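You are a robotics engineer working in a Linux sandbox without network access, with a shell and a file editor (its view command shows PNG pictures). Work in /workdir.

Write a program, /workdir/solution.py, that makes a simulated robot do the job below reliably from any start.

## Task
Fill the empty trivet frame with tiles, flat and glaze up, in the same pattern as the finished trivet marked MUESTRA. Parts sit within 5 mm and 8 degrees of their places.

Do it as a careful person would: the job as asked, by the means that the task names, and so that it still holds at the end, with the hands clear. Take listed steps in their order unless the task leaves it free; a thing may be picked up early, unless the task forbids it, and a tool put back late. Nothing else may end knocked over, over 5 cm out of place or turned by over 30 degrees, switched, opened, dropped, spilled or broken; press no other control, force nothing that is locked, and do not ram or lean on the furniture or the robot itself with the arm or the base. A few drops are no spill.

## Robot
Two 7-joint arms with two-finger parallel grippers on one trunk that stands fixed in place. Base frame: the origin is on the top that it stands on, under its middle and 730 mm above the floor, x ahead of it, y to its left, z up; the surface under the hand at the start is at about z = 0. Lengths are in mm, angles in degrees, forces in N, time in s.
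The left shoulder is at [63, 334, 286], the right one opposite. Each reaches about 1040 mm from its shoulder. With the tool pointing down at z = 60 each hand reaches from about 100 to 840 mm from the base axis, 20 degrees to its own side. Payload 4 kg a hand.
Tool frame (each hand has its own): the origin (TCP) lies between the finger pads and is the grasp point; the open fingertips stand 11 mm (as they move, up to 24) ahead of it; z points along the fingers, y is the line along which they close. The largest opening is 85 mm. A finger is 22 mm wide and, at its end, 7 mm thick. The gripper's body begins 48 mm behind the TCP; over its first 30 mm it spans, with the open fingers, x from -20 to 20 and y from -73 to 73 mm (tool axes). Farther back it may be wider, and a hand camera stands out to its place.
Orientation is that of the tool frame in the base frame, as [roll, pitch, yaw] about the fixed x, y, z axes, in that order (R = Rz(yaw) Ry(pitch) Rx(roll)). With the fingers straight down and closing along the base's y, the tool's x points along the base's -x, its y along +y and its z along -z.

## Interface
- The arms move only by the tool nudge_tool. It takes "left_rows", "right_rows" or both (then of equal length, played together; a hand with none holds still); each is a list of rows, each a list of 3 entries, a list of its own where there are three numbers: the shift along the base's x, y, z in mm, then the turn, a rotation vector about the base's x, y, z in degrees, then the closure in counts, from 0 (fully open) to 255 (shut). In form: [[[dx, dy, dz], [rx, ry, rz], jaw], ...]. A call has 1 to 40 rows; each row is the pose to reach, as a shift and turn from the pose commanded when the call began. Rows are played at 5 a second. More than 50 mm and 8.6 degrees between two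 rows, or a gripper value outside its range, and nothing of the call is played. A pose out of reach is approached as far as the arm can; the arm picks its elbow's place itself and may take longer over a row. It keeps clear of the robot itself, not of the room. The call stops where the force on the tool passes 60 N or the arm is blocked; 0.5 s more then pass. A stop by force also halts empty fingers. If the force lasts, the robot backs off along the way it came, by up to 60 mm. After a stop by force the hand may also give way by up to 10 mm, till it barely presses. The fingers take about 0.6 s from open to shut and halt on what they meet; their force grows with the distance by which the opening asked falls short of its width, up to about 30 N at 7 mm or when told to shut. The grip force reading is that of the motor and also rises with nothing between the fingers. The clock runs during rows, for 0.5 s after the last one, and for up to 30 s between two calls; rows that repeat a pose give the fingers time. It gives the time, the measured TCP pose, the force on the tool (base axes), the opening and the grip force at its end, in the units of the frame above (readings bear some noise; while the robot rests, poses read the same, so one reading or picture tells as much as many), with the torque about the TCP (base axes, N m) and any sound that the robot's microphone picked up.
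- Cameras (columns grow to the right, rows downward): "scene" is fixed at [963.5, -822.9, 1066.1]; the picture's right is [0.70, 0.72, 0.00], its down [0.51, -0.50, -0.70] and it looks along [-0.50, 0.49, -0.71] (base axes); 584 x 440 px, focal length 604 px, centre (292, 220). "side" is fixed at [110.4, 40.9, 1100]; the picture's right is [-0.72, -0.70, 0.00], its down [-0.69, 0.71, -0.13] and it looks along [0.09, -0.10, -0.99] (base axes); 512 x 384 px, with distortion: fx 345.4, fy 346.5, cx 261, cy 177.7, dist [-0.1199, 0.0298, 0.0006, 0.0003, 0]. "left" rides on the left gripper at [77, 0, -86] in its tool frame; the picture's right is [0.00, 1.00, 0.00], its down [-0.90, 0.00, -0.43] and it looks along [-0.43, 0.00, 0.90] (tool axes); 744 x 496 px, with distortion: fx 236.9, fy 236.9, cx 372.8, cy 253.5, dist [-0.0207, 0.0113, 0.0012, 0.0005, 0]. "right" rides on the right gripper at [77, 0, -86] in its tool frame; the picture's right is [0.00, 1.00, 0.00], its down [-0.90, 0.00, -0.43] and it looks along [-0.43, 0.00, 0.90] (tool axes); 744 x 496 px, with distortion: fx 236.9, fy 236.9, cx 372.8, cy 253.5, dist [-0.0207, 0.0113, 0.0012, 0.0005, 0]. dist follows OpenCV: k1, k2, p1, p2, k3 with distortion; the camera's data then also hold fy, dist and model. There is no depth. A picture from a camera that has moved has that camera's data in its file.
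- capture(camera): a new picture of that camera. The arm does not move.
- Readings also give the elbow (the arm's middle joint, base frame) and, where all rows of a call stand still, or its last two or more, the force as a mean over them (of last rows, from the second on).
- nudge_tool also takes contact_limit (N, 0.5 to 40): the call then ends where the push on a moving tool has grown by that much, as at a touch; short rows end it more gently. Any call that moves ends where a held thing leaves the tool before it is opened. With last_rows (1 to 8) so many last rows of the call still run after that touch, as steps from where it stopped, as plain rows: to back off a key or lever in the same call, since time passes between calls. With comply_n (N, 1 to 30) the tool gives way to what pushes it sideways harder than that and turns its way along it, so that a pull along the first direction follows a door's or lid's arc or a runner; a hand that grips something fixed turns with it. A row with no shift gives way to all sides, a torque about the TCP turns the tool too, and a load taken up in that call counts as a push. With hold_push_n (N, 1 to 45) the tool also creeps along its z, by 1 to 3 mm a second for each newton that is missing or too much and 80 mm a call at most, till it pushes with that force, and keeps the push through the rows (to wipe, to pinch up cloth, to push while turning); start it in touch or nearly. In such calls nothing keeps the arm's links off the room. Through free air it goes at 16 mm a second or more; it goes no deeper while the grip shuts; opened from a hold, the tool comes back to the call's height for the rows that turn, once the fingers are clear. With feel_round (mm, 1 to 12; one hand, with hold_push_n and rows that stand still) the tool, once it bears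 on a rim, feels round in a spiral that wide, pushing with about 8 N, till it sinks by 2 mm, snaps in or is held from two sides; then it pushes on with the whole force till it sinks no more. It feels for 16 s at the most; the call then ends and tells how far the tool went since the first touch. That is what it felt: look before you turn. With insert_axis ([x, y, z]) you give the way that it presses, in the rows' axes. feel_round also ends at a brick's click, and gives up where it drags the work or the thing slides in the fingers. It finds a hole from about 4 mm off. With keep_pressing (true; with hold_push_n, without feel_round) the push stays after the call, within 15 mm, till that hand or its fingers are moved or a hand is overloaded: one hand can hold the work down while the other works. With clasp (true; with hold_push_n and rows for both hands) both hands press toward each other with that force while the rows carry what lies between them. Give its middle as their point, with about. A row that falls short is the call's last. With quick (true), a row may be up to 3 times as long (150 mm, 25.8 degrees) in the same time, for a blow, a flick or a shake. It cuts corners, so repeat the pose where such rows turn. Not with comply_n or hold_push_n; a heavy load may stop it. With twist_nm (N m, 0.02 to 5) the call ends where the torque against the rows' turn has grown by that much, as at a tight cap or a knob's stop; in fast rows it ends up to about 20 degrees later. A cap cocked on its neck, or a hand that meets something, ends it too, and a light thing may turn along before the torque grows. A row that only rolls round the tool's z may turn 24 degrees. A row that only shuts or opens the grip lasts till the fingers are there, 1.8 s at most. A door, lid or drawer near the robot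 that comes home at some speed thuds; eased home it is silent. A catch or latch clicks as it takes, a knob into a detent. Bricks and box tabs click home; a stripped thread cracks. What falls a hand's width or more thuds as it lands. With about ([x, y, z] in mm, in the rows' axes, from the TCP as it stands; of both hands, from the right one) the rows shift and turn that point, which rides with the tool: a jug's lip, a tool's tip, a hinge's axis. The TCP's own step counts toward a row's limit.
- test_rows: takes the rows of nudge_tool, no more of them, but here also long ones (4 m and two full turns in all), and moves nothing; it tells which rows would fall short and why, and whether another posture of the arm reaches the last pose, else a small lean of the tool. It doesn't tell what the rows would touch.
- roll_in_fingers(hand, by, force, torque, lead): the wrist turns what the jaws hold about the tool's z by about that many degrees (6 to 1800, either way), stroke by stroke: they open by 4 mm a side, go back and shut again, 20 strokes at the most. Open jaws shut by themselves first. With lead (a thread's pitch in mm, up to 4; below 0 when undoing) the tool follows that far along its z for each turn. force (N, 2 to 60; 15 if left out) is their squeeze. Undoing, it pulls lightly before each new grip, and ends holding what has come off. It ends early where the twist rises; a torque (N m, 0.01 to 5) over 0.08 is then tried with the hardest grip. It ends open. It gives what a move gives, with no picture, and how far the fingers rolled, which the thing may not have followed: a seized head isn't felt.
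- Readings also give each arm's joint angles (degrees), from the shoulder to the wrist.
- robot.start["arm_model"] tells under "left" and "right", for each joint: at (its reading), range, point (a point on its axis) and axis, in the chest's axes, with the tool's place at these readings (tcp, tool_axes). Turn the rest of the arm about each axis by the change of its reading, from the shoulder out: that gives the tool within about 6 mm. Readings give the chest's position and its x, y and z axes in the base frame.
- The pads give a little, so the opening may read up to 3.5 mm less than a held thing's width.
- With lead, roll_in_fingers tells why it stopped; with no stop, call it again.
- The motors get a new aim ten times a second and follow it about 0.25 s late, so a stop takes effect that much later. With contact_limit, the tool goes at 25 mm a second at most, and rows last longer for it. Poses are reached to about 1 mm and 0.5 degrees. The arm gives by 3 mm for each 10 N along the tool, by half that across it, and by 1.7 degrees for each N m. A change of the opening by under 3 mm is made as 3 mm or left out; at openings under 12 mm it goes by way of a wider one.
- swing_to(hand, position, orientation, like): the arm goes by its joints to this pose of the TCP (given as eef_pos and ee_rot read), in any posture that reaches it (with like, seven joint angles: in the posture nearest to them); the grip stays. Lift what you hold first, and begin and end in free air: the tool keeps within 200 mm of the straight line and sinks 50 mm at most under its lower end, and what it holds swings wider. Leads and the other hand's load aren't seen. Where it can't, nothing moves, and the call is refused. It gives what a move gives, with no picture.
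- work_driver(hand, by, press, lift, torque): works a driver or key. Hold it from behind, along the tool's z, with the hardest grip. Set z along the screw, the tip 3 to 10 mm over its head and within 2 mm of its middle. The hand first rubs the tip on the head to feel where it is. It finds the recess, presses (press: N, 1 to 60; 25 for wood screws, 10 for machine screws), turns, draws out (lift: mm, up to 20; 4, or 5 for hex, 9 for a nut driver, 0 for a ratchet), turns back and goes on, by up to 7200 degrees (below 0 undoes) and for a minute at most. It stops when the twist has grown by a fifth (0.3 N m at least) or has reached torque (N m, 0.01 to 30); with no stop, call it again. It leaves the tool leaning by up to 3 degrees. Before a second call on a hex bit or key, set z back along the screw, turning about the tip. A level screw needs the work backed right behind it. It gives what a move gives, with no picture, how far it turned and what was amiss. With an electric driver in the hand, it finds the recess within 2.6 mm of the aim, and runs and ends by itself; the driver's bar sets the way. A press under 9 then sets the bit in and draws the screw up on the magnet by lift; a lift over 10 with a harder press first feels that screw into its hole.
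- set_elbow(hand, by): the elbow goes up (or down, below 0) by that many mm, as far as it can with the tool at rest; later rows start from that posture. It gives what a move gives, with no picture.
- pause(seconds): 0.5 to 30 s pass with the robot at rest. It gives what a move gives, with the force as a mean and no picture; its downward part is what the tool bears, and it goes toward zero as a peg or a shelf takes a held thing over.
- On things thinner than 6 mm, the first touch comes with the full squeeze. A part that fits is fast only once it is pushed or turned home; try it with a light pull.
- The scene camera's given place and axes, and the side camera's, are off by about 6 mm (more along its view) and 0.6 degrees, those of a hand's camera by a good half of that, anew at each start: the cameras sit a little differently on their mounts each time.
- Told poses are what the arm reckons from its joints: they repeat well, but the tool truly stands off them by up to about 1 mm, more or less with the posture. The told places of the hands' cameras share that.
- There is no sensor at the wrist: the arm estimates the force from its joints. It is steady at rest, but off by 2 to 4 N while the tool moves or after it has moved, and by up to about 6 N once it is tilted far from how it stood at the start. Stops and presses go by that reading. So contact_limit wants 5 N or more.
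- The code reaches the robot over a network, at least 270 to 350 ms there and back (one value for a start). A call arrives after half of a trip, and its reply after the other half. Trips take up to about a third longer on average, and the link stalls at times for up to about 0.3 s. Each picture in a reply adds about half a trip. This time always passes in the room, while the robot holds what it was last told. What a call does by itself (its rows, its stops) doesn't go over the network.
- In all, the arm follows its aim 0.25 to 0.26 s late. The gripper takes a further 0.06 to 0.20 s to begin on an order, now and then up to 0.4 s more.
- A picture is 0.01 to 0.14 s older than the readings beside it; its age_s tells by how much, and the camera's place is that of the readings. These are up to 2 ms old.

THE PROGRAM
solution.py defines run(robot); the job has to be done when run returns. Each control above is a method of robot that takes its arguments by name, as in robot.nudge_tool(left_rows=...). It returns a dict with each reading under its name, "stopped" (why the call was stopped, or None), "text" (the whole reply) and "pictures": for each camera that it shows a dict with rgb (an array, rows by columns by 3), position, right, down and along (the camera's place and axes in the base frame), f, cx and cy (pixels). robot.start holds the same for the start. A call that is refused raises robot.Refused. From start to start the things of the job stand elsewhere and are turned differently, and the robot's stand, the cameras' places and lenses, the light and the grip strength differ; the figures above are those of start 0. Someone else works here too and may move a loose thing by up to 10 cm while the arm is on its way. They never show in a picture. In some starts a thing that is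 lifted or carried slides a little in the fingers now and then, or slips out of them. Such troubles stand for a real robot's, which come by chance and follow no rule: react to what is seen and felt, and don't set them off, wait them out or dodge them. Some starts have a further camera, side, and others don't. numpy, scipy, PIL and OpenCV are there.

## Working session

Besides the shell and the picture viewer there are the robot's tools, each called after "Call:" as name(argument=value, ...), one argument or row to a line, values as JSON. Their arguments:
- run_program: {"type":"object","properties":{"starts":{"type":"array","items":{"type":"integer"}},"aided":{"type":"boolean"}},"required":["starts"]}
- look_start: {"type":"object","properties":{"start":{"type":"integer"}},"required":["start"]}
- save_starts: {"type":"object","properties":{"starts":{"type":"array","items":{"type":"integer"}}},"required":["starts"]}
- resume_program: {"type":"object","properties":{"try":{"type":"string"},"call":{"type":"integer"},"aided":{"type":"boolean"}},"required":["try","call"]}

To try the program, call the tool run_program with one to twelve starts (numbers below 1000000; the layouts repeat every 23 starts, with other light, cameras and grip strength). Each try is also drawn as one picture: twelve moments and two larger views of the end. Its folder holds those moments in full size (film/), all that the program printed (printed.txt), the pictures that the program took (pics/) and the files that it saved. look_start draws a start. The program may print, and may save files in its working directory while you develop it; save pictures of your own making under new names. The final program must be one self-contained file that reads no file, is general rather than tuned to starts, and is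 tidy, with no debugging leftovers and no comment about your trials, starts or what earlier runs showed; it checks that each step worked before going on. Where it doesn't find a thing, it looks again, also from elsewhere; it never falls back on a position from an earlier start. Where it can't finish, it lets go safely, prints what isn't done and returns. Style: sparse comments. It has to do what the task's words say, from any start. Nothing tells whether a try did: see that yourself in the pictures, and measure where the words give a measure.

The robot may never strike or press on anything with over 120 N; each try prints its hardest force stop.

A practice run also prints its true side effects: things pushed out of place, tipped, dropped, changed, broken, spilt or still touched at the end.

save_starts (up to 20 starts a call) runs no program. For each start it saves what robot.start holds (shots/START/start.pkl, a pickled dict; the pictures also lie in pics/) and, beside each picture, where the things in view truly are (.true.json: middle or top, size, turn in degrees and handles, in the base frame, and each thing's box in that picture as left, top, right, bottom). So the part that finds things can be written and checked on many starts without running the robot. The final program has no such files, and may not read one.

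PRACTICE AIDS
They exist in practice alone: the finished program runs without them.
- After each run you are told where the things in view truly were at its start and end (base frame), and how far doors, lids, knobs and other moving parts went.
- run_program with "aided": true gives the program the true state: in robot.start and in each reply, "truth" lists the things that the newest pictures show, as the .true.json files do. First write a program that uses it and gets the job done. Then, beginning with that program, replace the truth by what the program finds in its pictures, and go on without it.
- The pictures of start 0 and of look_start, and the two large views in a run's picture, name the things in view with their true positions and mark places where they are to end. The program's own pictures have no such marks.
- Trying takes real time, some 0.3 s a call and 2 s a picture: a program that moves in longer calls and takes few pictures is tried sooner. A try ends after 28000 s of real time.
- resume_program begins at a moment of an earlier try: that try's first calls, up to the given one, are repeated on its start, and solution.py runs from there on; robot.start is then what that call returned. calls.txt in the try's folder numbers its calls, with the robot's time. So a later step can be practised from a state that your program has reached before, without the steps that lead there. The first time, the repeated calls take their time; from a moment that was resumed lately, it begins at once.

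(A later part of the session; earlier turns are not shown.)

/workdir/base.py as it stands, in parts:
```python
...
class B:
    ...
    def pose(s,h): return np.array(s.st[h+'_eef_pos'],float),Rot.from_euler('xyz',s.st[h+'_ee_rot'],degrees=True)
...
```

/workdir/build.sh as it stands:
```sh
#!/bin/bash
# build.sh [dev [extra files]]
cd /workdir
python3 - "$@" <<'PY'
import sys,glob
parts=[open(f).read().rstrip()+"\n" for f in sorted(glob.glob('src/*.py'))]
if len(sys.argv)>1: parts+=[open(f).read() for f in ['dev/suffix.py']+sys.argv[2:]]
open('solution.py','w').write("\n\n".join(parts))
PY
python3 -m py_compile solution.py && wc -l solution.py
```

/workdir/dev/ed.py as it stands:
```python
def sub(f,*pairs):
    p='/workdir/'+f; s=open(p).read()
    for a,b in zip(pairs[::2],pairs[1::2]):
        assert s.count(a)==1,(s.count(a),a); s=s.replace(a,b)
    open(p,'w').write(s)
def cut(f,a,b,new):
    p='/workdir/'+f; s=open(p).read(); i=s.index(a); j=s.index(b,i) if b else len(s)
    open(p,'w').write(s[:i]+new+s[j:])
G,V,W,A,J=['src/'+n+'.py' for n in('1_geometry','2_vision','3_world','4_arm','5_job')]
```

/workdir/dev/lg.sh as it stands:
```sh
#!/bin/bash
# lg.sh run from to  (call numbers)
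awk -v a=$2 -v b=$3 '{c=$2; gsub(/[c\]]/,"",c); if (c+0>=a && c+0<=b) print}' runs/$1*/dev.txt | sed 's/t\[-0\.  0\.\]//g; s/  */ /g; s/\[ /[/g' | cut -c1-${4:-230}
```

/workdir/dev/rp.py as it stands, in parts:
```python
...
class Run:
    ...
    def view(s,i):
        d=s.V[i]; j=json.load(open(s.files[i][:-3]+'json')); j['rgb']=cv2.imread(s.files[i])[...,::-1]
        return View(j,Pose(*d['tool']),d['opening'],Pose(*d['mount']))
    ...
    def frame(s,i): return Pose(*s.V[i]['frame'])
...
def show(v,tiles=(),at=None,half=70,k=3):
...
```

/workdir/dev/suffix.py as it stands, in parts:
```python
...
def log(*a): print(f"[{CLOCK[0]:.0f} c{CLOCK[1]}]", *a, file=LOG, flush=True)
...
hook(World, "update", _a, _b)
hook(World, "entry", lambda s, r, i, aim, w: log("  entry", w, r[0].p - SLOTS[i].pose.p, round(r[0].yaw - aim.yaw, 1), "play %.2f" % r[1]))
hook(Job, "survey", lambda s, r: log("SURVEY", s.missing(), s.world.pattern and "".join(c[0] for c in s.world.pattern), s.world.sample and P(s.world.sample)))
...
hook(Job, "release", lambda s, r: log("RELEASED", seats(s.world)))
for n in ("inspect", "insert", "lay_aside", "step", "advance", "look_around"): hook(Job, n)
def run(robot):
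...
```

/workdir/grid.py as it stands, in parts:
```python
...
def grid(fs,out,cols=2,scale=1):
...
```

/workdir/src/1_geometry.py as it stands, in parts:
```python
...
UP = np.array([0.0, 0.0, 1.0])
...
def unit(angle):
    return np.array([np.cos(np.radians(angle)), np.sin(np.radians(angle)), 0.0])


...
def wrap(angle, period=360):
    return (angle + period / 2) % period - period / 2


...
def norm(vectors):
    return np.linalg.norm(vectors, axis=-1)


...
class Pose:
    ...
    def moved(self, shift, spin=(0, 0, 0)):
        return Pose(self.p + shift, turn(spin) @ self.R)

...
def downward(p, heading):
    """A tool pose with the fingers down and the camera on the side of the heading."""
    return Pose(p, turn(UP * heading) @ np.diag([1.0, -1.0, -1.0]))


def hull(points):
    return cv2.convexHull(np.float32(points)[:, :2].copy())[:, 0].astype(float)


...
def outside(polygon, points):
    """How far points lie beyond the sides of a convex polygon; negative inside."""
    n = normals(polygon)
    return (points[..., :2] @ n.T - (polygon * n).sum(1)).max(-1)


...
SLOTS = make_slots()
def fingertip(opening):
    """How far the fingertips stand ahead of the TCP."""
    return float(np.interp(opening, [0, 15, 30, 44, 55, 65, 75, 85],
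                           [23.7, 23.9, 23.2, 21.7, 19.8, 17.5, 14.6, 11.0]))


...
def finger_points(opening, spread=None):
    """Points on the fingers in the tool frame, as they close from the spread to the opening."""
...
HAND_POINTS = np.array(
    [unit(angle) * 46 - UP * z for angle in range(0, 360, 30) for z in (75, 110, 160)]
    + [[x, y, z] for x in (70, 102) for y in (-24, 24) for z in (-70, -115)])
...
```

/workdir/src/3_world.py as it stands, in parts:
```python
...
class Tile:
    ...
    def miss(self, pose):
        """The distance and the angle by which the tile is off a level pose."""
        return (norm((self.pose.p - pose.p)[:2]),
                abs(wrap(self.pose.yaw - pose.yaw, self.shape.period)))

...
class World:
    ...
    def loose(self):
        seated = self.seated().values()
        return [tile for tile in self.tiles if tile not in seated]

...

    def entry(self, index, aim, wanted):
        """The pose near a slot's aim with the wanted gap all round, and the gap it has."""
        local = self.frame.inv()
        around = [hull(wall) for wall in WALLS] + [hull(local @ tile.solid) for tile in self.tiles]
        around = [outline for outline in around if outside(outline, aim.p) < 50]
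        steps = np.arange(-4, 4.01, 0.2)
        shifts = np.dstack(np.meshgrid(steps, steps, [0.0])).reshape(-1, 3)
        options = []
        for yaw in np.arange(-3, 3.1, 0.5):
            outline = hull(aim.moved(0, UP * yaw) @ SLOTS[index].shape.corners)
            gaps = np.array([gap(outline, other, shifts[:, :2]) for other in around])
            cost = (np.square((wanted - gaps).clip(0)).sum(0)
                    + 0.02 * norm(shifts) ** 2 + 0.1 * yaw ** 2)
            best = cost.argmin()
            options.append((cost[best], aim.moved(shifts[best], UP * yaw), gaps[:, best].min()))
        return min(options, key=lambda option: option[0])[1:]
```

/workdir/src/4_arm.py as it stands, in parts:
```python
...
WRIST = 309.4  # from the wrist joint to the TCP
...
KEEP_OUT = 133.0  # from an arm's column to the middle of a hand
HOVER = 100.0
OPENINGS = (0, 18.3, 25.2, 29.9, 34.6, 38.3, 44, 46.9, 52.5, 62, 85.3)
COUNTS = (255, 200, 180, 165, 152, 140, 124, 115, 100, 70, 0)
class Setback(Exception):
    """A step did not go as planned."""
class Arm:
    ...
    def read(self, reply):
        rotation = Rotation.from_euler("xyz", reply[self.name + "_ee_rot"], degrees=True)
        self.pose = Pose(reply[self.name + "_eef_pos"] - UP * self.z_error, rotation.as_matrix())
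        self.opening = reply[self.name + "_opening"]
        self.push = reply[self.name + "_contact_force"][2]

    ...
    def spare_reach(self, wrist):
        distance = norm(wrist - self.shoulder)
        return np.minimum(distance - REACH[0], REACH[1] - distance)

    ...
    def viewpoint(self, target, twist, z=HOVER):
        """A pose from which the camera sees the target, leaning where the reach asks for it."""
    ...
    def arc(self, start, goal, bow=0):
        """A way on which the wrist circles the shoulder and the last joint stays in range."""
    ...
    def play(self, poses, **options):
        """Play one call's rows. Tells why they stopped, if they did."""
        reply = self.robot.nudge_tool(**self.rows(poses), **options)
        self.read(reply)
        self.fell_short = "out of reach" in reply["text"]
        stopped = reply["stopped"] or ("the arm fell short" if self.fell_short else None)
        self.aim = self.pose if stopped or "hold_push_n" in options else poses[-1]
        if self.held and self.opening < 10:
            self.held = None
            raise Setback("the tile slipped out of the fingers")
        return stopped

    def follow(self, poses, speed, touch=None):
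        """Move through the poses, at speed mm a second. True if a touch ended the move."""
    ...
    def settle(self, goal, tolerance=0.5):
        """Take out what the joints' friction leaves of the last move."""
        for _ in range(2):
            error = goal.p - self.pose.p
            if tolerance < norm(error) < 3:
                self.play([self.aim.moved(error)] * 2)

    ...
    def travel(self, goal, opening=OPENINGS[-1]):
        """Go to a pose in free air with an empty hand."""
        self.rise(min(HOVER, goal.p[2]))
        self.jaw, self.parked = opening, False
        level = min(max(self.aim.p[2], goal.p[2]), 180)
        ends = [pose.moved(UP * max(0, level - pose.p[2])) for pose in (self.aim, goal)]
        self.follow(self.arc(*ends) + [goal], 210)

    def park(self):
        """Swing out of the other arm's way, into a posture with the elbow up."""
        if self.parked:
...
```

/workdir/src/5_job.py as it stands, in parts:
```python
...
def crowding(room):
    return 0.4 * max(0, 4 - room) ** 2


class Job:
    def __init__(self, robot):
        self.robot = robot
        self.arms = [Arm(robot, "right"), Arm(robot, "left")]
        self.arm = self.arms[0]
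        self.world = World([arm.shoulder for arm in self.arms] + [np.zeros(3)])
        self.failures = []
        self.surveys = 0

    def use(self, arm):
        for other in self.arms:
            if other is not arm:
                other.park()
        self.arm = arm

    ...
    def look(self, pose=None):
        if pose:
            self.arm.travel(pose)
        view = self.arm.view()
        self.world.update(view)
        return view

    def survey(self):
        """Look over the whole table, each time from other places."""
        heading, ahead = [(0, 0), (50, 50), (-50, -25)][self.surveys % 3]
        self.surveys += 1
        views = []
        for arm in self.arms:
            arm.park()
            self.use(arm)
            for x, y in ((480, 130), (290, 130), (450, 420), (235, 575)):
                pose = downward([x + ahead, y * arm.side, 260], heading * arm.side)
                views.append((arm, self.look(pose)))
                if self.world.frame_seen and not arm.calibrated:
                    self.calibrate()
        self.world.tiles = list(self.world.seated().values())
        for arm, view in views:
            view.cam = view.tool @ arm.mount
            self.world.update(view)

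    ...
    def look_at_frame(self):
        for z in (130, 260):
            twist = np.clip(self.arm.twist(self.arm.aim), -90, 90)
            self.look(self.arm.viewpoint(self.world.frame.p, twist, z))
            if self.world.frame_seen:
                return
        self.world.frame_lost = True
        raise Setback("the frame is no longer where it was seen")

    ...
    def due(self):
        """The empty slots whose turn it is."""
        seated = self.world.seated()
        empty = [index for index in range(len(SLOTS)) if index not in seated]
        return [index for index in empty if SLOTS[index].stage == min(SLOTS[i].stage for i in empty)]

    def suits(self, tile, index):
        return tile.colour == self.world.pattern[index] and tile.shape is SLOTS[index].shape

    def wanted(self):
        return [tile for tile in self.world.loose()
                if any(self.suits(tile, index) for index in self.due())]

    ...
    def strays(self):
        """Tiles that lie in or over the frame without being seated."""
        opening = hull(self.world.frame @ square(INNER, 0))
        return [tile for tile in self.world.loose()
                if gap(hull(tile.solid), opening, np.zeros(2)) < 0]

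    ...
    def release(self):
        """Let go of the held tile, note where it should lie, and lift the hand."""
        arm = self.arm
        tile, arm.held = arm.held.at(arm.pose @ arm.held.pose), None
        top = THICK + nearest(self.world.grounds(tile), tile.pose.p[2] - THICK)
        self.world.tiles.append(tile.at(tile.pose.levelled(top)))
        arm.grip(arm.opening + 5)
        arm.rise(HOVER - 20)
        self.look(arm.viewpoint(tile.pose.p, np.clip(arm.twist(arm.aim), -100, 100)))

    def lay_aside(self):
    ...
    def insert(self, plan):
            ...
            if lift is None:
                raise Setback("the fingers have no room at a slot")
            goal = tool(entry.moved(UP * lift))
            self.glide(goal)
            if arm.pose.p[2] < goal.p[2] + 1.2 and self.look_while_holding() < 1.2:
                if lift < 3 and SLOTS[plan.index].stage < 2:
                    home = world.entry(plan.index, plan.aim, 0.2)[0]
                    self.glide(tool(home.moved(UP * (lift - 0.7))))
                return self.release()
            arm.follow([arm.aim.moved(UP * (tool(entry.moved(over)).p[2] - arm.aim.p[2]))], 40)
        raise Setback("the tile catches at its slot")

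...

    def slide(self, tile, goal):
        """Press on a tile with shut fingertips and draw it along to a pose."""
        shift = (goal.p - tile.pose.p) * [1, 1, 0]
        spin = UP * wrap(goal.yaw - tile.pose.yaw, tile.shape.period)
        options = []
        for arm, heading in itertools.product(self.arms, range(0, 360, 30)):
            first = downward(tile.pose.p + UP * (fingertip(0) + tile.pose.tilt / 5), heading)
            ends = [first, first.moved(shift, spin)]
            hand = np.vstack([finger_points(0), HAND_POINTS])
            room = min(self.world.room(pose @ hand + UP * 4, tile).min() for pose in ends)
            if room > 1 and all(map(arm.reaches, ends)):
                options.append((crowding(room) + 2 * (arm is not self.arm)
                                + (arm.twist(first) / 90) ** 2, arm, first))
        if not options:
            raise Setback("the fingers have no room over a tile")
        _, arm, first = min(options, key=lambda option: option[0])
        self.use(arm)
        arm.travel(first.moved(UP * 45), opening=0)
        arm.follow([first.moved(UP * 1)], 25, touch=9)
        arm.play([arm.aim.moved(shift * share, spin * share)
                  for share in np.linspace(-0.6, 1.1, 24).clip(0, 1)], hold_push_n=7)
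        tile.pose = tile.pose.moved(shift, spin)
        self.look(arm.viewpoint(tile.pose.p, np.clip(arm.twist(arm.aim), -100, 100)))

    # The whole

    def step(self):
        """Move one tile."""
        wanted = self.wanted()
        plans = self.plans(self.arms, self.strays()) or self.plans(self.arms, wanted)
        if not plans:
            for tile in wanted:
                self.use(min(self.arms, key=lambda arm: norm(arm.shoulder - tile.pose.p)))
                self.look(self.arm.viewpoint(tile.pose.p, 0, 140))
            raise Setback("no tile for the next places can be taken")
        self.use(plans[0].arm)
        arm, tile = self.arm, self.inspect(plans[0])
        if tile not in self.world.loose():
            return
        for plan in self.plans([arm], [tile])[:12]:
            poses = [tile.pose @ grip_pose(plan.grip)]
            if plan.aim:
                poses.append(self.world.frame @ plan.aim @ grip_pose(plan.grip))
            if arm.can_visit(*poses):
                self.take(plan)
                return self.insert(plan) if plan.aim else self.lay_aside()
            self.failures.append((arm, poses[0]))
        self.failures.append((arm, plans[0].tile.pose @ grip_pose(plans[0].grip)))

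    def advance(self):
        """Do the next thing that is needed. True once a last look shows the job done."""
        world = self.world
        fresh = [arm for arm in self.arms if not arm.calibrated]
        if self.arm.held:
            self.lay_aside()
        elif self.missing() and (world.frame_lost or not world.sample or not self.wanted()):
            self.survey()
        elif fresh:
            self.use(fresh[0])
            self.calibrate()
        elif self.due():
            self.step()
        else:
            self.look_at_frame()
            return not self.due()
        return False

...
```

```bash
cd /workdir && cat > /tmp/e.py <<'E'
exec(open('dev/ed.py').read())
sub(A,'''self.pose if stopped or "hold_push_n" in options else poses[-1]''','''self.pose if stopped else poses[-1]''',
'''        self.follow(self.arc(*ends) + [goal], 210)
''','''        self.follow(self.arc(*ends) + [goal], 210)
        if norm(self.pose.p - self.aim.p) > 2.2:
            self.aim = self.pose
''')
sub(W,'def entry(self, index, aim, wanted):','def entry(self, index, aim, wanted, skip=None):',
'''[hull(local @ tile.solid) for tile in self.tiles]
''','''[hull(local @ tile.solid)
                                                   for tile in self.tiles if tile is not skip]
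''')
cut(J,'    def slide(','    # The whole','''    def slide(self, tile, goal):
        """Press the fingertips on a tile and draw it along to a pose."""
        shift = (goal.p - tile.pose.p) * [1, 1, 0]
        spin = UP * wrap(goal.yaw - tile.pose.yaw, tile.shape.period)
        hand, options = np.vstack([finger_points(NARROW), HAND_POINTS]), []
        for arm, angle in itertools.product(self.arms, range(0, 360, 30)):
            first = downward(tile.pose.p + UP * (fingertip(NARROW) + tile.pose.tilt / 4),
                             tile.pose.yaw + angle)
            ends = [first, first.moved(shift, spin)]
            if all(map(arm.reaches, ends)):
                room = min(self.world.room(pose @ hand - UP, tile).min() for pose in ends)
                cost = crowding(room) + 2 * (arm is not self.arm) + (arm.twist(first) / 90) ** 2
                options += [(cost, arm, first)] if room > -1.5 else []
        if not options:
            raise Setback("the fingers have no room over a tile")
        _, arm, first = min(options, key=lambda option: option[0])
        self.use(arm)
        arm.travel(first.moved(UP * 45), opening=NARROW)
        free = arm.push
        arm.follow([first.moved(UP * 4)], 25, touch=9)
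        arm.follow([arm.aim.moved(-UP * 9)], 6, touch=9)
        start = arm.pose
        pressing = arm.aim.moved(UP * np.clip((arm.push - free - 6) / STIFFNESS, -2, 2))
        arm.follow([pressing, pressing.moved(shift, spin)], 8)
        arm.settle(Pose([*(start.p + shift)[:2], arm.pose.p[2]]), 0.8)
        tile.pose = tile.pose.moved(shift, spin)
        self.look_at(tile.pose.p)

    def adjust(self):
        """Draw a tile that lies only roughly in its slot into place. True if there was one."""
        world, options = self.world, []
        tight = [world.frame @ SLOTS[index].aim.p for index in self.due()
                 if world.entry(index, SLOTS[index].aim, 2.5)[1] < 0.5]
        for (index, slot), tile in itertools.product(enumerate(SLOTS), world.tiles):
            shift, spin = tile.miss(world.frame @ slot.aim)
            if self.suits(tile, index) and shift < 10 and spin < 10 and self.handled[index] < 5:
                in_the_way = any(outside(hull(tile.solid), point) < 20 for point in tight)
                may_hang = not (tile.level and self.handled[index])
                error = shift + 0.4 * spin + 2 * in_the_way + 4 * may_hang
                options += [(error, index, tile, may_hang)] if error > 3.1 else []
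        if options:
            _, index, tile, may_hang = max(options, key=lambda option: option[0])
            self.handled[index] += 1
            play = 2.5 if may_hang or SLOTS[index].stage == 2 else 0.2
            self.slide(tile, world.frame @ world.entry(index, SLOTS[index].aim, play, tile)[0])
        return bool(options)

    def make_room(self, tiles):
        """Look again at tiles that offer no grip, and draw one into the open if none does."""
        for tile in tiles:
            self.use(max(self.arms, key=lambda arm: arm.spare_reach(tile.pose.p + UP * WRIST)))
            self.look_at(tile.pose.p, 140)
        tiles = [tile for tile in tiles if tile in self.world.loose()]
        if tiles and not self.plans(self.arms, tiles):
            tile, ring = tiles[-1], np.array([unit(angle) for angle in range(0, 360, 20)])
            shift = max(ring * 22, key=lambda shift: self.world.room(
                tile.pose.p + shift + ring * 35 - UP * 5, tile).mean())
            self.slide(tile, tile.pose.moved(shift))

''')
cut(J,'''        wanted = self.wanted()
        plans =''','''        self.use(plans[0].arm)''','''        tiles = self.strays() or self.wanted()
        plans = self.plans(self.arms, tiles)
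        if not plans:
            return self.make_room(tiles)
''')
sub(J,'''        elif self.due():
            self.step()
''','''        elif self.adjust():
            pass
        elif self.due():
            self.step()
''','''            return not self.due()
''','''            return not (self.due() or self.adjust())
''','''        self.surveys = 0
''','''        self.handled = Counter()  # how often a tile was set or drawn into each slot
        self.surveys = 0
''','''                return self.release()
''','''                self.handled[plan.index] = 1
                return self.release()
''','''RELAY = ''','''NARROW = 13.0  # the opening for pressing on a tile
RELAY = ''','''    def survey(self):''','''    def look_at(self, point, z=HOVER):
        twist = np.clip(self.arm.twist(self.arm.aim), -100, 100)
        return self.look(self.arm.viewpoint(point, twist, z))

    def survey(self):''','''            twist = np.clip(self.arm.twist(self.arm.aim), -90, 90)
            self.look(self.arm.viewpoint(self.world.frame.p, twist, z))
''','''            self.look_at(self.world.frame.p, z)
''','''        self.look(arm.viewpoint(tile.pose.p, np.clip(arm.twist(arm.aim), -100, 100)))
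''','''        self.look_at(tile.pose.p)
''')
sub(A,'HOVER = 100.0\n','STIFFNESS = 3.5  # N for each mm that the arm gives\nHOVER = 100.0\n','tolerance < norm(error) < 3','tolerance < norm(error) < 4')
sub('dev/suffix.py','lambda s, r, i, aim, w: log("  entry"','lambda s, r, i, aim, w, k=None: JOB.arm.held and log("  entry"','"advance", "look_around")','"advance", "look_around", "make_room")')
E
python3 /tmp/e.py; ./build.sh dev
```

```text
1588 solution.py
```

Call:
run_program(
  starts=[15,17,4,1,2,7],
)

```text
start 15: the program ran to its end; ended at 804 s after 465 calls; force stops 0; side effects: none; picture: runs/011_start15/film.png
truly, at the start (base frame, mm): empty trivet frame middle [230.0, -244.0, 9.0], turned -98.0 degrees; green diamond tile middle [217.0, -20.0, 15.0], turned -113.0 degrees; yellow diamond tile middle [279.0, -571.0, 15.0], turned 78.0 degrees; green diamond tile middle [466.0, -637.0, 13.0], turned 144.0 degrees; yellow diamond tile middle [368.0, -95.0, 15.0], turned -95.0 degrees; green diamond tile middle [449.0, 131.0, 15.0], turned -176.0 degrees; yellow diamond tile middle [207.0, -437.0, 15.0], turned -83.0 degrees; green diamond tile middle [428.0, -390.0, 15.0], turned -100.0 degrees; yellow diamond tile middle [293.0, -52.0, 15.0], turned -96.0 degrees; blue square tile middle [239.0, 125.0, 15.0], turned -79.0 degrees; blue square tile middle [379.0, 53.0, 15.0], turned 131.0 degrees; blue square tile middle [206.0, -586.0, 15.0], turned 36.0 degrees; blue square tile middle [383.0, -519.0, 15.0], turned -133.0 degrees; black diamond tile middle [437.0, -50.0, 15.0], turned -96.0 degrees; cut tile board middle [315.0, -505.0, 4.0], turned -90.0 degrees; black diamond tile middle [279.0, -437.0, 15.0], turned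 -96.0 degrees
truly, at the end (base frame, mm): empty trivet frame middle [230.0, -244.0, 9.0], turned -98.0 degrees; green diamond tile middle [220.0, -204.0, 17.0], turned -76.0 degrees; yellow diamond tile middle [265.0, -266.0, 17.0], turned 149.0 degrees; green diamond tile middle [240.0, -286.0, 17.0], turned 104.0 degrees; yellow diamond tile middle [252.0, -210.0, 17.0], turned -121.0 degrees; green diamond tile middle [190.0, -254.0, 17.0], turned -165.0 degrees; yellow diamond tile middle [194.0, -222.0, 17.0], turned 150.0 degrees; green diamond tile middle [271.0, -234.0, 17.0], turned 15.0 degrees; yellow diamond tile middle [210.0, -278.0, 17.0], turned -121.0 degrees; blue square tile middle [276.0, -306.0, 17.0], turned -98.0 degrees; blue square tile middle [184.0, -183.0, 17.0], turned 81.0 degrees; blue square tile middle [169.0, -290.0, 17.0], turned 82.0 degrees; blue square tile middle [291.0, -198.0, 17.0], turned -98.0 degrees; cut tile board middle [315.0, -505.0, 4.0], turned -90.0 degrees; black diamond tile middle [279.0, -437.0, 15.0], turned -96.0 degrees; orange t-shirt middle [427.0, 308.0, 37.0], its own corners (two of the hem, then the upper outer ends) [[359.0, 306.0, 8.0], [415.0, 310.0, 8.0], [459.0, 213.0, 7.0], [372.0, 385.0, 7.0]], the middle of its top edge [530.0, 297.0, 8.0], 21% lying open
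Trying again: stopped in row 2 (left hand): the held thing left the tool; the commanded pose is now the measured one
Trying again: the tile slipped out of the fingers
Trying again: the tile has slid in the fingers
Trying again: the tile slipped out of the fingers
Done: all tiles lie flat in the sample's pattern.
t [803.7, 465] cpu 38 worst [2.5 0.7]

start 17: the program ran to its end; ended at 674 s after 403 calls; force stops 0; side effects: none; picture: runs/011_start17/film.png
truly, at the start (base frame, mm): empty trivet frame middle [277.0, -261.0, 9.0], turned -90.0 degrees; green diamond tile middle [312.0, 41.0, 15.0], turned -98.0 degrees; yellow diamond tile middle [409.0, -549.0, 15.0], turned -135.0 degrees; green diamond tile middle [459.0, -430.0, 14.0], turned 132.0 degrees; yellow diamond tile middle [351.0, -53.0, 15.0], turned -95.0 degrees; green diamond tile middle [360.0, 128.0, 15.0], turned -11.0 degrees; yellow diamond tile middle [230.0, -587.0, 15.0], turned -63.0 degrees; green diamond tile middle [387.0, -638.0, 14.0], turned -10.0 degrees; yellow diamond tile middle [237.0, -100.0, 15.0], turned 83.0 degrees; blue square tile middle [217.0, 136.0, 15.0], turned 95.0 degrees; blue square tile middle [463.0, 101.0, 13.0], turned -76.0 degrees; blue square tile middle [113.0, -583.0, 7.0], turned -113.0 degrees; blue square tile middle [322.0, -568.0, 15.0], turned -165.0 degrees; black diamond tile middle [423.0, -53.0, 15.0], turned -97.0 degrees; cut tile board middle [313.0, -502.0, 4.0], turned -92.0 degrees; star tile board middle [315.0, 15.0, 4.0], turned -90.0 degrees
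truly, at the end (base frame, mm): empty trivet frame middle [277.0, -261.0, 9.0], turned -90.0 degrees; green diamond tile middle [262.0, -222.0, 17.0], turned -67.0 degrees; yellow diamond tile middle [294.0, -224.0, 17.0], turned -112.0 degrees; green diamond tile middle [317.0, -245.0, 17.0], turned -157.0 degrees; yellow diamond tile middle [239.0, -246.0, 17.0], turned -22.0 degrees; green diamond tile middle [294.0, -301.0, 17.0], turned -67.0 degrees; yellow diamond tile middle [315.0, -278.0, 17.0], turned -22.0 degrees; green diamond tile middle [238.0, -277.0, 17.0], turned 23.0 degrees; yellow diamond tile middle [263.0, -298.0, 17.0], turned 68.0 degrees; blue square tile middle [223.0, -208.0, 17.0], turned 90.0 degrees; blue square tile middle [224.0, -316.0, 17.0], turned -180.0 degrees; blue square tile middle [331.0, -207.0, 17.0], turned 0.0 degrees; blue square tile middle [332.0, -315.0, 17.0], turned -89.0 degrees; cut tile board middle [313.0, -502.0, 4.0], turned -92.0 degrees; black diamond tile middle [279.0, -433.0, 15.0], turned -98.0 degrees; orange t-shirt middle [427.0, 308.0, 37.0], its own corners (two of the hem, then the upper outer ends) [[359.0, 306.0, 8.0], [415.0, 310.0, 8.0], [459.0, 213.0, 7.0], [372.0, 385.0, 7.0]], the middle of its top edge [530.0, 297.0, 8.0], 21% lying open
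Done: all tiles lie flat in the sample's pattern.
t [674.3, 403] cpu 30 worst [2.7 0.6]

start 4: the program ran to its end; ended at 739 s after 454 calls; force stops 0; side effects: none; picture: runs/011_start4/film.png
truly, at the start (base frame, mm): empty trivet frame middle [281.0, -248.0, 9.0], turned -89.0 degrees; green diamond tile middle [207.0, -3.0, 15.0], turned -90.0 degrees; yellow diamond tile middle [348.0, -449.0, 15.0], turned -72.0 degrees; green diamond tile middle [446.0, -378.0, 13.0], turned 16.0 degrees; yellow diamond tile middle [351.0, -3.0, 15.0], turned -95.0 degrees; green diamond tile middle [336.0, 147.0, 15.0], turned -34.0 degrees; yellow diamond tile middle [149.0, -577.0, 7.0], turned 88.0 degrees; green diamond tile middle [328.0, -576.0, 15.0], turned 9.0 degrees; yellow diamond tile middle [292.0, -44.0, 15.0], turned 85.0 degrees; blue square tile middle [244.0, 157.0, 15.0], turned 91.0 degrees; blue square tile middle [423.0, 139.0, 15.0], turned -63.0 degrees; blue square tile middle [215.0, -470.0, 15.0], turned 42.0 degrees; blue square tile middle [418.0, -566.0, 15.0], turned 74.0 degrees; cut tile board middle [334.0, -524.0, 4.0], turned -73.0 degrees; black diamond tile middle [280.0, -470.0, 15.0], turned -79.0 degrees; finished trivet middle [492.0, -176.0, 28.0], turned -92.0 degrees
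truly, at the end (base frame, mm): empty trivet frame middle [281.0, -248.0, 9.0], turned -89.0 degrees; green diamond tile middle [265.0, -211.0, 17.0], turned -66.0 degrees; yellow diamond tile middle [318.0, -264.0, 17.0], turned -22.0 degrees; green diamond tile middle [320.0, -231.0, 17.0], turned 24.0 degrees; yellow diamond tile middle [266.0, -285.0, 17.0], turned -112.0 degrees; green diamond tile middle [297.0, -287.0, 17.0], turned -66.0 degrees; yellow diamond tile middle [243.0, -233.0, 17.0], turned 159.0 degrees; green diamond tile middle [243.0, -265.0, 17.0], turned 24.0 degrees; yellow diamond tile middle [296.0, -211.0, 17.0], turned 69.0 degrees; blue square tile middle [226.0, -195.0, 17.0], turned 1.0 degrees; blue square tile middle [228.0, -303.0, 17.0], turned -89.0 degrees; blue square tile middle [334.0, -193.0, 17.0], turned 92.0 degrees; blue square tile middle [336.0, -301.0, 17.0], turned 92.0 degrees; black diamond tile middle [280.0, -470.0, 15.0], turned -79.0 degrees; cut tile board middle [334.0, -524.0, 4.0], turned -73.0 degrees; orange t-shirt middle [427.0, 358.0, 37.0], its own corners (two of the hem, then the upper outer ends) [[359.0, 356.0, 8.0], [415.0, 360.0, 8.0], [459.0, 263.0, 7.0], [372.0, 435.0, 7.0]], the middle of its top edge [530.0, 347.0, 8.0], 21% lying open
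Trying again: the tile slipped out of the fingers
Trying again: the tile slipped out of the fingers
Done: all tiles lie flat in the sample's pattern.
t [738.5, 454] cpu 34 worst [2.2 0.5]

start 1: the program ran to its end; ended at 687 s after 414 calls; force stops 0; side effects: none; picture: runs/011_start1/film.png
truly, at the start (base frame, mm): empty trivet frame middle [270.0, -148.0, 9.0], turned -90.0 degrees; green diamond tile middle [223.0, 34.0, 15.0], turned -91.0 degrees; yellow diamond tile middle [351.0, -337.0, 15.0], turned -89.0 degrees; green diamond tile middle [458.0, -338.0, 14.0], turned -138.0 degrees; yellow diamond tile middle [367.0, 31.0, 15.0], turned -96.0 degrees; green diamond tile middle [362.0, 125.0, 15.0], turned 102.0 degrees; yellow diamond tile middle [234.0, -463.0, 15.0], turned 144.0 degrees; green diamond tile middle [427.0, -444.0, 15.0], turned -13.0 degrees; yellow diamond tile middle [295.0, 32.0, 15.0], turned -98.0 degrees; blue square tile middle [241.0, 151.0, 15.0], turned -88.0 degrees; blue square tile middle [454.0, 206.0, 15.0], turned -111.0 degrees; blue square tile middle [84.0, -454.0, 7.0], turned -2.0 degrees; blue square tile middle [445.0, -530.0, 15.0], turned 99.0 degrees; black diamond tile middle [439.0, 29.0, 15.0], turned -98.0 degrees; finished trivet middle [484.0, -158.0, 28.0], turned -90.0 degrees; cut tile board middle [315.0, -405.0, 4.0], turned -90.0 degrees
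truly, at the end (base frame, mm): empty trivet frame middle [270.0, -148.0, 9.0], turned -90.0 degrees; green diamond tile middle [254.0, -108.0, 17.0], turned -67.0 degrees; yellow diamond tile middle [307.0, -164.0, 17.0], turned -22.0 degrees; green diamond tile middle [286.0, -187.0, 17.0], turned -67.0 degrees; yellow diamond tile middle [255.0, -185.0, 17.0], turned -113.0 degrees; green diamond tile middle [231.0, -164.0, 17.0], turned 23.0 degrees; yellow diamond tile middle [233.0, -132.0, 17.0], turned 158.0 degrees; green diamond tile middle [310.0, -131.0, 17.0], turned 23.0 degrees; yellow diamond tile middle [286.0, -110.0, 17.0], turned -112.0 degrees; blue square tile middle [216.0, -93.0, 17.0], turned -90.0 degrees; blue square tile middle [324.0, -94.0, 17.0], turned -90.0 degrees; blue square tile middle [216.0, -202.0, 17.0], turned 90.0 degrees; blue square tile middle [324.0, -201.0, 17.0], turned -180.0 degrees; cut tile board middle [315.0, -405.0, 4.0], turned -90.0 degrees; orange t-shirt middle [426.0, 408.0, 37.0], its own corners (two of the hem, then the upper outer ends) [[359.0, 406.0, 8.0], [415.0, 410.0, 8.0], [459.0, 313.0, 7.0], [372.0, 485.0, 7.0]], the middle of its top edge [530.0, 397.0, 8.0], 21% lying open; black diamond tile middle [279.0, -337.0, 15.0], turned -96.0 degrees
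Trying again: the arm fell short
Trying again: the arm fell short
Trying again: the tile slipped out of the fingers
Done: all tiles lie flat in the sample's pattern.
t [686.5, 414] cpu 28 worst [2.4 1.1]

start 2: the program ran to its end; ended at 645 s after 372 calls; force stops 0; side effects: none; picture: runs/011_start2/film.png
truly, at the start (base frame, mm): empty trivet frame middle [258.0, -195.0, 9.0], turned -103.0 degrees; green diamond tile middle [224.0, 19.0, 15.0], turned -163.0 degrees; yellow diamond tile middle [351.0, -387.0, 15.0], turned -89.0 degrees; green diamond tile middle [423.0, -387.0, 15.0], turned -99.0 degrees; yellow diamond tile middle [351.0, -3.0, 15.0], turned -95.0 degrees; green diamond tile middle [330.0, 142.0, 15.0], turned 71.0 degrees; yellow diamond tile middle [176.0, -589.0, 14.0], turned -131.0 degrees; green diamond tile middle [442.0, -566.0, 15.0], turned -171.0 degrees; yellow diamond tile middle [460.0, 168.0, 14.0], turned -145.0 degrees; blue square tile middle [243.0, 161.0, 15.0], turned 97.0 degrees; blue square tile middle [402.0, 85.0, 15.0], turned 84.0 degrees; blue square tile middle [253.0, -570.0, 15.0], turned 14.0 degrees; blue square tile middle [368.0, -498.0, 15.0], turned -42.0 degrees; black diamond tile middle [423.0, -3.0, 15.0], turned -97.0 degrees; star tile board middle [315.0, 65.0, 4.0], turned -90.0 degrees; finished trivet middle [484.0, -212.0, 28.0], turned -92.0 degrees
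truly, at the end (base frame, mm): empty trivet frame middle [258.0, -195.0, 9.0], turned -103.0 degrees; green diamond tile middle [300.0, -189.0, 17.0], turned -170.0 degrees; yellow diamond tile middle [291.0, -219.0, 17.0], turned -36.0 degrees; green diamond tile middle [217.0, -201.0, 17.0], turned 9.0 degrees; yellow diamond tile middle [234.0, -228.0, 17.0], turned -126.0 degrees; green diamond tile middle [251.0, -153.0, 17.0], turned 99.0 degrees; yellow diamond tile middle [283.0, -163.0, 17.0], turned -125.0 degrees; green diamond tile middle [264.0, -237.0, 17.0], turned -80.0 degrees; yellow diamond tile middle [226.0, -171.0, 17.0], turned 145.0 degrees; blue square tile middle [218.0, -130.0, 17.0], turned 76.0 degrees; blue square tile middle [193.0, -235.0, 17.0], turned -13.0 degrees; blue square tile middle [323.0, -155.0, 17.0], turned 77.0 degrees; blue square tile middle [298.0, -260.0, 17.0], turned -13.0 degrees; cut tile board middle [315.0, -455.0, 4.0], turned -90.0 degrees; black diamond tile middle [279.0, -387.0, 15.0], turned -96.0 degrees; orange t-shirt middle [427.0, 358.0, 37.0], its own corners (two of the hem, then the upper outer ends) [[359.0, 356.0, 8.0], [415.0, 360.0, 8.0], [459.0, 263.0, 7.0], [372.0, 435.0, 7.0]], the middle of its top edge [530.0, 347.0, 8.0], 21% lying open
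Done: all tiles lie flat in the sample's pattern.
t [644.3, 372] cpu 29 worst [2.5 0.7]

start 7: the program ran to its end; ended at 1345 s after 719 calls; force stops 0; side effects: none; picture: runs/011_start7/film.png
truly, at the start (base frame, mm): empty trivet frame middle [231.0, -190.0, 9.0], turned -80.0 degrees; green diamond tile middle [170.0, 14.0, 13.0], turned 98.0 degrees; yellow diamond tile middle [351.0, -387.0, 15.0], turned -89.0 degrees; green diamond tile middle [432.0, -333.0, 15.0], turned 178.0 degrees; yellow diamond tile middle [351.0, -3.0, 15.0], turned -95.0 degrees; green diamond tile middle [363.0, 159.0, 15.0], turned 78.0 degrees; yellow diamond tile middle [190.0, -572.0, 15.0], turned 142.0 degrees; green diamond tile middle [304.0, -464.0, 15.0], turned 8.0 degrees; yellow diamond tile middle [248.0, 15.0, 15.0], turned 21.0 degrees; blue square tile middle [254.0, 107.0, 15.0], turned -43.0 degrees; blue square tile middle [437.0, 102.0, 15.0], turned -15.0 degrees; blue square tile middle [122.0, -477.0, 7.0], turned 150.0 degrees; blue square tile middle [334.0, -591.0, 14.0], turned -142.0 degrees; cut tile board middle [315.0, -455.0, 4.0], turned -90.0 degrees; black diamond tile middle [279.0, -387.0, 15.0], turned -96.0 degrees; black diamond tile middle [423.0, -3.0, 15.0], turned -97.0 degrees
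truly, at the end (base frame, mm): empty trivet frame middle [231.0, -190.0, 9.0], turned -80.0 degrees; green diamond tile middle [209.0, -155.0, 17.0], turned 123.0 degrees; yellow diamond tile middle [270.0, -199.0, 17.0], turned -13.0 degrees; green diamond tile middle [266.0, -168.0, 17.0], turned -147.0 degrees; yellow diamond tile middle [222.0, -229.0, 17.0], turned -103.0 degrees; green diamond tile middle [195.0, -212.0, 17.0], turned 33.0 degrees; yellow diamond tile middle [239.0, -151.0, 17.0], turned -102.0 degrees; green diamond tile middle [253.0, -227.0, 17.0], turned 123.0 degrees; yellow diamond tile middle [207.0, -91.0, 16.0], turned -5.0 degrees; blue square tile middle [169.0, -146.0, 17.0], turned -80.0 degrees; blue square tile middle [186.0, -252.0, 17.0], turned -80.0 degrees; blue square tile middle [275.0, -128.0, 17.0], turned -81.0 degrees; blue square tile middle [293.0, -234.0, 17.0], turned 10.0 degrees; cut tile board middle [315.0, -455.0, 4.0], turned -90.0 degrees; black diamond tile middle [279.0, -387.0, 15.0], turned -96.0 degrees; orange t-shirt middle [427.0, 358.0, 37.0], its own corners (two of the hem, then the upper outer ends) [[359.0, 356.0, 8.0], [415.0, 360.0, 8.0], [459.0, 263.0, 7.0], [372.0, 435.0, 7.0]], the middle of its top edge [530.0, 347.0, 8.0], 21% lying open
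Trying again: the arm fell short
Trying again: the tile slipped out of the fingers
Trying again: the tile slipped out of the fingers
Trying again: the tile slipped out of the fingers
Trying again: the tile slipped out of the fingers
Not done: 1 of the 12 places lack a seated tile. Not found: a yellow diamond.
t [1344.8, 719] cpu 69 worst [2.4 1.2]
```

```bash
cd /workdir; for s in 15 4 1 7; do echo == $s; grep -B2 "SETBACK" runs/011_start$s/dev.txt | grep -v "^--" | sed 's/t\[-0\.  0\.\]//g; s/  */ /g; s/\[ /[/g' | cut -c1-150; grep "SLID\|SOUND" runs/011_start$s/dev.txt | cut -c1-140; done; ls runs/011_start7/film | tail -3
```

```text
== 15
[290 c154] hold [-0.41, 0.23, 17.4] y-135.3 t[-0. -0.1] 22 1.00 0.01
[293 c155] play l 2 [359.5 -285.2 63.4] e [0.2 -0.4 0.3] [-0.1 -0. 0.2] F -1.0 op 28.5 J3/7 [-25.4, 1.3] stopped in row 2 (left hand): the held thing 
[293 c155] SETBACK insert stopped in row 2 (left hand): the held thing left the tool; the commanded pose is now the measured one
[293 c156] hold free [0.8, 1.88, 39.44] y-124.3 t[-0.9 -42.5] 28 0.39 1.29
[293 c156] view 41 frame [228.7 -244.7 0. ] y-8.0 n 13 seated 3
[295 c158] SETBACK play the tile slipped out of the fingers
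[393 c217] hold free [4.41, -0.41, 20.35] y23.8 t[0.5 10.9] 26 1.00 0.05
[393 c217] view 55 frame [229.1 -243.9 0. ] y-8.2 n 13 seated 5
[393 c217] SETBACK insert the tile has slid in the fingers
[728 c417] hold [0.73, 0.26, 18.8] y-22.5 t[-0.2 0.2] 26 1.00 0.03
[729 c418] play l 2 [223.4 -76.1 64.9] e [-0.1 0.4 0.4] [0.2 0.3 -0.2] F -1.8 op 30.1 J3/7 [-24.7, -87.0] 
[732 c419] SETBACK play the tile slipped out of the fingers
== 4
[137 c72] hold [-0.06, -0.22, 17.2] y-44.3 t[0. -0.] 22 1.00 0.01
[139 c73] play l 2 [243.9 156.7 63.2] e [-0.5 0.4 0. ] [-0. 0. 0.1] F -0.8 op 42.8 J3/7 [-11.7, 29.7] 
[141 c74] SETBACK play the tile slipped out of the fingers
[377 c218] hold [4.62, -0.36, 18.3] y-157.3 t[-0.2 -0. ] 27 1.00 0.06
[379 c219] play r 2 [323.5 -579.2 64.4] e [-0.3 -0.2 0.2] [0.1 0.1 -0.3] F 1.6 op 29.9 J3/7 [2.7, 77.2] 
[381 c220] SETBACK play the tile slipped out of the fingers
== 1
[240 c131] swing [-57.9, 1.7, -2.7, 112.1, 0.1, 66.1, 0.1] None
[248 c132] play l 37 [97.9 -489.6 140. ] e [77.9 28.4 43.4] [0.8 -0.2 5.9] F 0.8 op 85.2 J3/7 [-25.0, -7.5] the arm fell short
[248 c132] SETBACK make_room the arm fell short
[250 c134] view 35 frame False n 14 seated 3
[252 c135] play l 4 [96.7 -489.9 140. ] e [79.6 41.9 70.4] [0.1 0.4 6.7] F 0.8 op 85.2 J3/7 [-25.4, -8.4] the arm fell short
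[252 c135] SETBACK make_room the arm fell short
[340 c189] play l 2 [221.8 38.8 40.5] e [0.3 -0.4 -0.7] [-0. -0.2 0.1] F 0.9 op 30.0 J3/7 [-21.4, -23.3] 
[340 c190] hold [4.81, 0.3, 17.8] y22.4 t[-0.2 -0.1] 27 1.00 0.02
[342 c191] SETBACK play the tile slipped out of the fingers
== 7
[193 c104] RELEASED 3:[-0.2 -0.7]+0.1 6:[-0.3 -0.2]+0.3
[197 c105] play l 7 [141. -472. 100.] e [2.2 2.4 -1. ] [0.4 0. 0.7] F -1.6 op 85.2 J3/7 [-19.4, 35.9] the arm fell short
[197 c105] SETBACK inspect the arm fell short
[198 c106] play l 8 [159.4 -471.3 210. ] e [-15.9 1.5 -109.8] [9.4 -15.8 -38.3] F -0.4 op 85.2 J3/7 [-19.5, 35.7] the arm fell short
[198 c106] SETBACK look_around the arm fell short
[278 c155] hold free [0.06, -1.23, 14.68] y132.6 t[0.2 -18.5] 22 0.05 1.38
[278 c155] view 40 frame False n 13 seated 3
[280 c157] SETBACK play the tile slipped out of the fingers
[322 c186] hold [0.2, -0.22, 16.8] y135.2 t[-0.3 -0.1] 22 1.00 0.04
[324 c187] play r 2 [330.9 -555.6 62.9] e [-0.2 -0.2 0.3] [0.1 -0.1 0.1] F -2.0 op 42.8 J3/7 [3.1, -0.7] 
[328 c188] SETBACK play the tile slipped out of the fingers
[552 c323] hold free [-1.71, 1.07, 12.74] y-158.2 t[13. 12.6] 30 0.97 0.05
[552 c323] view 78 frame False n 13 seated 7
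[555 c325] SETBACK play the tile slipped out of the fingers
[632 c378] hold [-0.15, 0.05, 18.6] y158.1 t[0. -0.2] 26 1.00 0.02
[634 c379] play l 2 [247.7 15.7 64.7] e [-0.5 -0.2 0.4] [0.1 -0.2 -0. ] F -3.9 op 30.0 J3/7 [-13.5, -71.9] 
[635 c380] SETBACK play the tile slipped out of the fingers
09_944s.png
10_1162s.png
11_1345s.png
```

```bash
cd /workdir && grep -n "TAKE" runs/011_start7/dev.txt | tail -3 | cut -c1-150; c=$(grep TAKE runs/011_start7/dev.txt | tail -1 | sed 's/.* c\([0-9]*\)\].*/\1/'); dev/lg.sh 011_start7 $c $((c+16)) 170; sed -n "$((c+2)),$((c+10))p" runs/011_start7/calls.txt | cut -c1-200
```

```text
422:[625 c374] TAKE left yellow [247.7  15.7  22. ] y-159.0 t[-0.  0.] [157.5  29.9  41.9   4.8   0.    0.    0. ] slot 5 cost 2.6
440:[658 c392] TAKE right yellow [ 351.  -386.6   22. ] y-89.3 t[-0.  0.] [22.5 29.9 41.9  4.8  0.   0.   0. ] slot 11 cost 2.6
464:[688 c412] TAKE right yellow [ 190.3 -572.5   22. ] y-38.4 t[-0.  0.] [-22.5  29.9  41.9   4.8   0.    0.    0. ] slot 2 cost 5.4
[688 c412] TAKE right yellow [190.3 -572.5 22. ] y-38.4 [-22.5 29.9 41.9 4.8 0. 0. 0. ] slot 2 cost 5.4
[690 c413] play r 1 [190.3 -572.5 85. ] e [0.2 -0.1 0.1] [0. -0. 0.5] F -1.0 op 41.5 J3/7 [-8.0, -5.6] 
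[693 c414] play r 9 [190.3 -572.5 40.4] e [0.4 0.2 -0.5] [0.1 0. 0.4] F -0.6 op 41.5 J3/7 [-4.4, -7.5] 
[694 c415] play r 2 [190.3 -572.5 40.4] e [0.5 -0. -0.2] [0. -0. 0.4] F -0.6 op 30.0 J3/7 [-4.4, -7.6] 
[694 c416] hold [-0.63, -0.29, 18.2] y-22.1 t[0. -0.] 26 1.00 0.03
[696 c417] play r 2 [190.3 -572.5 64.2] e [0.3 0.3 0.5] [0. -0. 0.5] F 0.3 op 30.0 J3/7 [-8.3, -9.0] 
[702 c418] play r 23 [240.2 -150.1 62.2] e [-0.4 0.4 0.7] [0. -0.1 0.3] F -0.9 op 30.0 J3/7 [-27.1, -26.5] 
[702 c419] hold [-0.7, -0.27, 18.2] y-22.0 t[0. -0.] 25 1.00 0.03
[702 c419] view 102 frame [230. -190.5 0. ] y9.8 n 12 seated 10
[702 c419] entry 2.5 [0.7 0.2 0. ] 0.0 play 1.38
[704 c420] play r 4 [240.6 -150.5 57.5] e [-0.2 0. 0.1] [0. -0.1 0.1] F -0.9 op 30.0 J3/7 [-25.5, -27.4] 
[705 c421] play r 2 [240.4 -150.2 58.1] e [0.1 -0.2 -0.3] [0.1 -0.2 0.1] F -0.6 op 30.0 J3/7 [-25.5, -27.3] 
[706 c422] play r 2 [240.2 -149.9 58.5] e [0.6 0.5 0.1] [0.1 -0.2 0.1] F -0.5 op 30.0 J3/7 [-25.9, -27.2] 
[709 c423] play r 9 [239.6 -150.6 47.9] e [0.2 0.8 0.1] [0.2 -0.3 -0.1] F 0.4 op 30.0 J3/7 [-21.9, -29.7] 
[709 c424] hold [-0.88, -0.17, 18.2] y-22.1 t[0. -0.] 25 1.00 0.02
[709 c424] view 103 frame [230.3 -190.2 0. ] y9.6 n 12 seated 10
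[711 c425] play r 2 [239.6 -150.6 47.9] e [-0.1 0.8 0.3] [0.2 0.1 0.3] F 0.4 op 34.8 J3/7 [-22.7, -28.9] 
[712 c426] play r 2 [239.6 -150.6 80. ] e [-0.5 0.6 0.5] [0.2 -0. 0.3] F 0.2 op 34.8 J3/7 [-32.8, -21.5] 
[714 c427] play r 2 [239.6 -150.6 100. ] e [-0.2 -0.2 0.2] [0.1 0. 0.3] F 0.4 op 34.8 J3/7 [-37.8, -16.4] 
[715 c428] play r 1 [227.8 -166.9 100. ] e [-0.2 0.5 -0.3] [-0. -0. 0.2] F 0.4 op 85.2 J3/7 [-38.2, -15.7] 
414 692.8 s nudge_tool
415 694.2 s nudge_tool
416 694.5 s capture
417 696.0 s nudge_tool
418 701.5 s nudge_tool
419 701.8 s capture
420 703.9 s nudge_tool
421 705.1 s nudge_tool
422 706.4 s nudge_tool
```

```bash
cd /workdir && dev/lg.sh 011_start7 378 386 170; dev/lg.sh 011_start7 148 160 170; dev/lg.sh 011_start7 316 328 170; cat > /tmp/a.py <<'E'
exec(open('dev/rp.py').read())
r=Run('011_start7')
ix=[i for i,d in enumerate(r.V) if 380<d['call']<385][:1]+[40,78]
r2=Run('011_start15')
grid([show(r.view(i)) for i in ix]+[show(r2.view(41))],'v/a.png',2,1)
E
python3 /tmp/a.py
```

```text
[632 c378] hold [-0.15, 0.05, 18.6] y158.1 t[0. -0.2] 26 1.00 0.02
[634 c379] play l 2 [247.7 15.7 64.7] e [-0.5 -0.2 0.4] [0.1 -0.2 -0. ] F -3.9 op 30.0 J3/7 [-13.5, -71.9] 
[635 c380] SETBACK play the tile slipped out of the fingers
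[636 c381] play l 2 [206. -97.6 100. ] e [-0.8 -0.2 0.7] [-0. -0.1 -0. ] F -1.7 op 0.0 J3/7 [-22.1, -62.3] 
[639 c382] play l 8 [199.5 -78.7 210. ] e [0.6 0.5 0.1] [-0.2 -0.1 -0. ] F -2.6 op 85.2 J3/7 [-37.5, -16.9] 
[639 c383] view 92 frame [230.6 -189.9 0. ] y9.3 n 13 seated 9
[642 c384] play l 9 [221.6 -85.1 210. ] e [-0.2 -0.2 0.3] [-0.3 0. -0.1] F -1.1 op 85.2 J3/7 [-55.8, 44.7] 
[642 c385] view 93 frame [229.3 -190.6 0. ] y9.3 n 13 seated 9
[648 c386] play l 18 [186. -97.2 210. ] e [0.2 0.3 0.2] [-0.2 0.2 0.2] F -1.7 op 85.2 J3/7 [-19.9, -80.9] 
[270 c148] play r 5 [319.6 -577.7 100. ] e [0.3 1.3 -0.1] [0.2 0.1 0. ] F -0.4 op 85.2 J3/7 [-5.0, -3.7] 
[270 c149] view 39 frame False n 14 seated 3
[270 c150] TAKE right blue [334.9 -591.2 21.3] y174.0 t[15. -0.5] [135. 42.8 56.8 8. 0. -12. 0. ] slot None cost 12.6
[272 c151] play r 2 [331.8 -596.4 85. ] e [-0.2 -0.6 -0.3] [-0.1 -0. -0.1] F 1.3 op 56.4 J3/7 [-10.9, 5.8] 
[275 c152] play r 11 [332. -591.2 35.1] e [-0.2 0.1 -0.6] [-0. -0.1 -0.1] F 0.7 op 56.4 J3/7 [-11.0, 6.8] 
[277 c153] play r 2 [332. -591.2 35.1] e [-0.3 -0.2 -0.2] [-0.1 -0. -0.1] F 0.8 op 42.8 J3/7 [-10.9, 6.7] 
[278 c154] play r 2 [332. -591.2 66.9] e [0.5 0.2 0.3] [-0.2 -0.1 -0.1] F -1.2 op 33.6 J3/7 [-10.7, 6.0] 
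[278 c155] hold [1.24, -1.72, 13.83] y134.0 t[-0.1 -12.1] 22 0.05 1.39
[278 c155] hold free [0.06, -1.23, 14.68] y132.6 t[0.2 -18.5] 22 0.05 1.38
[278 c155] view 40 frame False n 13 seated 3
[280 c157] SETBACK play the tile slipped out of the fingers
[282 c158] play r 2 [330.8 -590.4 100. ] e [0.2 -0.2 -0.1] [-0.1 -0.1 0. ] F -0.3 op 0.0 J3/7 [-10.6, 5.4] 
[283 c159] play r 4 [316.4 -576.5 210. ] e [0.5 -0.5 -0.1] [-0.1 -0.1 -0.1] F 0.4 op 85.2 J3/7 [-9.5, -2.8] 
[283 c160] view 41 frame False n 14 seated 3 +blue[337.6 -589.2 22.4] y166.3 t[18.1 0.4]
[543 c316] play l 7 [155.1 28.9 100. ] e [-0. 0.3 0. ] [-0. 0. 0.] F -0.7 op 84.8 J3/7 [-21.1, -39.5] 
[543 c317] view 77 frame False n 14 seated 7
[543 c318] TAKE left green [166.5 13.6 19.9] y98.4 t[0. -28.4] [202.5 29.9 37.9 10. 0. 12. -12. ] slot None cost 15.6
[547 c319] play l 3 [157. 12. 85.] e [0.1 0.1 -0.2] [-0.1 0.3 -0.1] F 0.7 op 37.9 J3/7 [-12.8, -53.9] 
[550 c320] play l 11 [166.5 12. 33.8] e [0.1 -0.4 0.2] [-0.1 0.3 0. ] F 2.0 op 37.9 J3/7 [-7.0, -59.5] 
[551 c321] play l 2 [166.5 12. 33.8] e [0. -0.3 0.3] [-0.1 0.3 0. ] F 1.9 op 31.2 J3/7 [-7.0, -59.5] 
[552 c322] play l 2 [166.5 12. 66.1] e [0.2 -0. 0.4] [-0.1 0.3 0. ] F -0.7 op 31.2 J3/7 [-10.8, -54.9] 
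[552 c323] hold [-2.6, 1.04, 14.01] y-157.9 t[12.4 11.9] 29 0.97 0.06
[552 c323] hold free [-1.71, 1.07, 12.74] y-158.2 t[13. 12.6] 30 0.97 0.05
[552 c323] view 78 frame False n 13 seated 7
[555 c325] SETBACK play the tile slipped out of the fingers
[557 c326] play l 2 [182.2 97.8 100. ] e [0. 0.2 0.1] [0. -0.1 -0. ] F -2.1 op 0.0 J3/7 [-27.5, -32.1] 
[559 c327] play l 6 [172.9 115.5 210. ] e [0.4 -0. 0. ] [-0. 0.1 -0.1] F -2.4 op 85.2 J3/7 [-35.1, 1.9] 
[559 c328] view 79 frame False n 14 seated 7 +green[177.3 81. 22. ] y-64.3 
```

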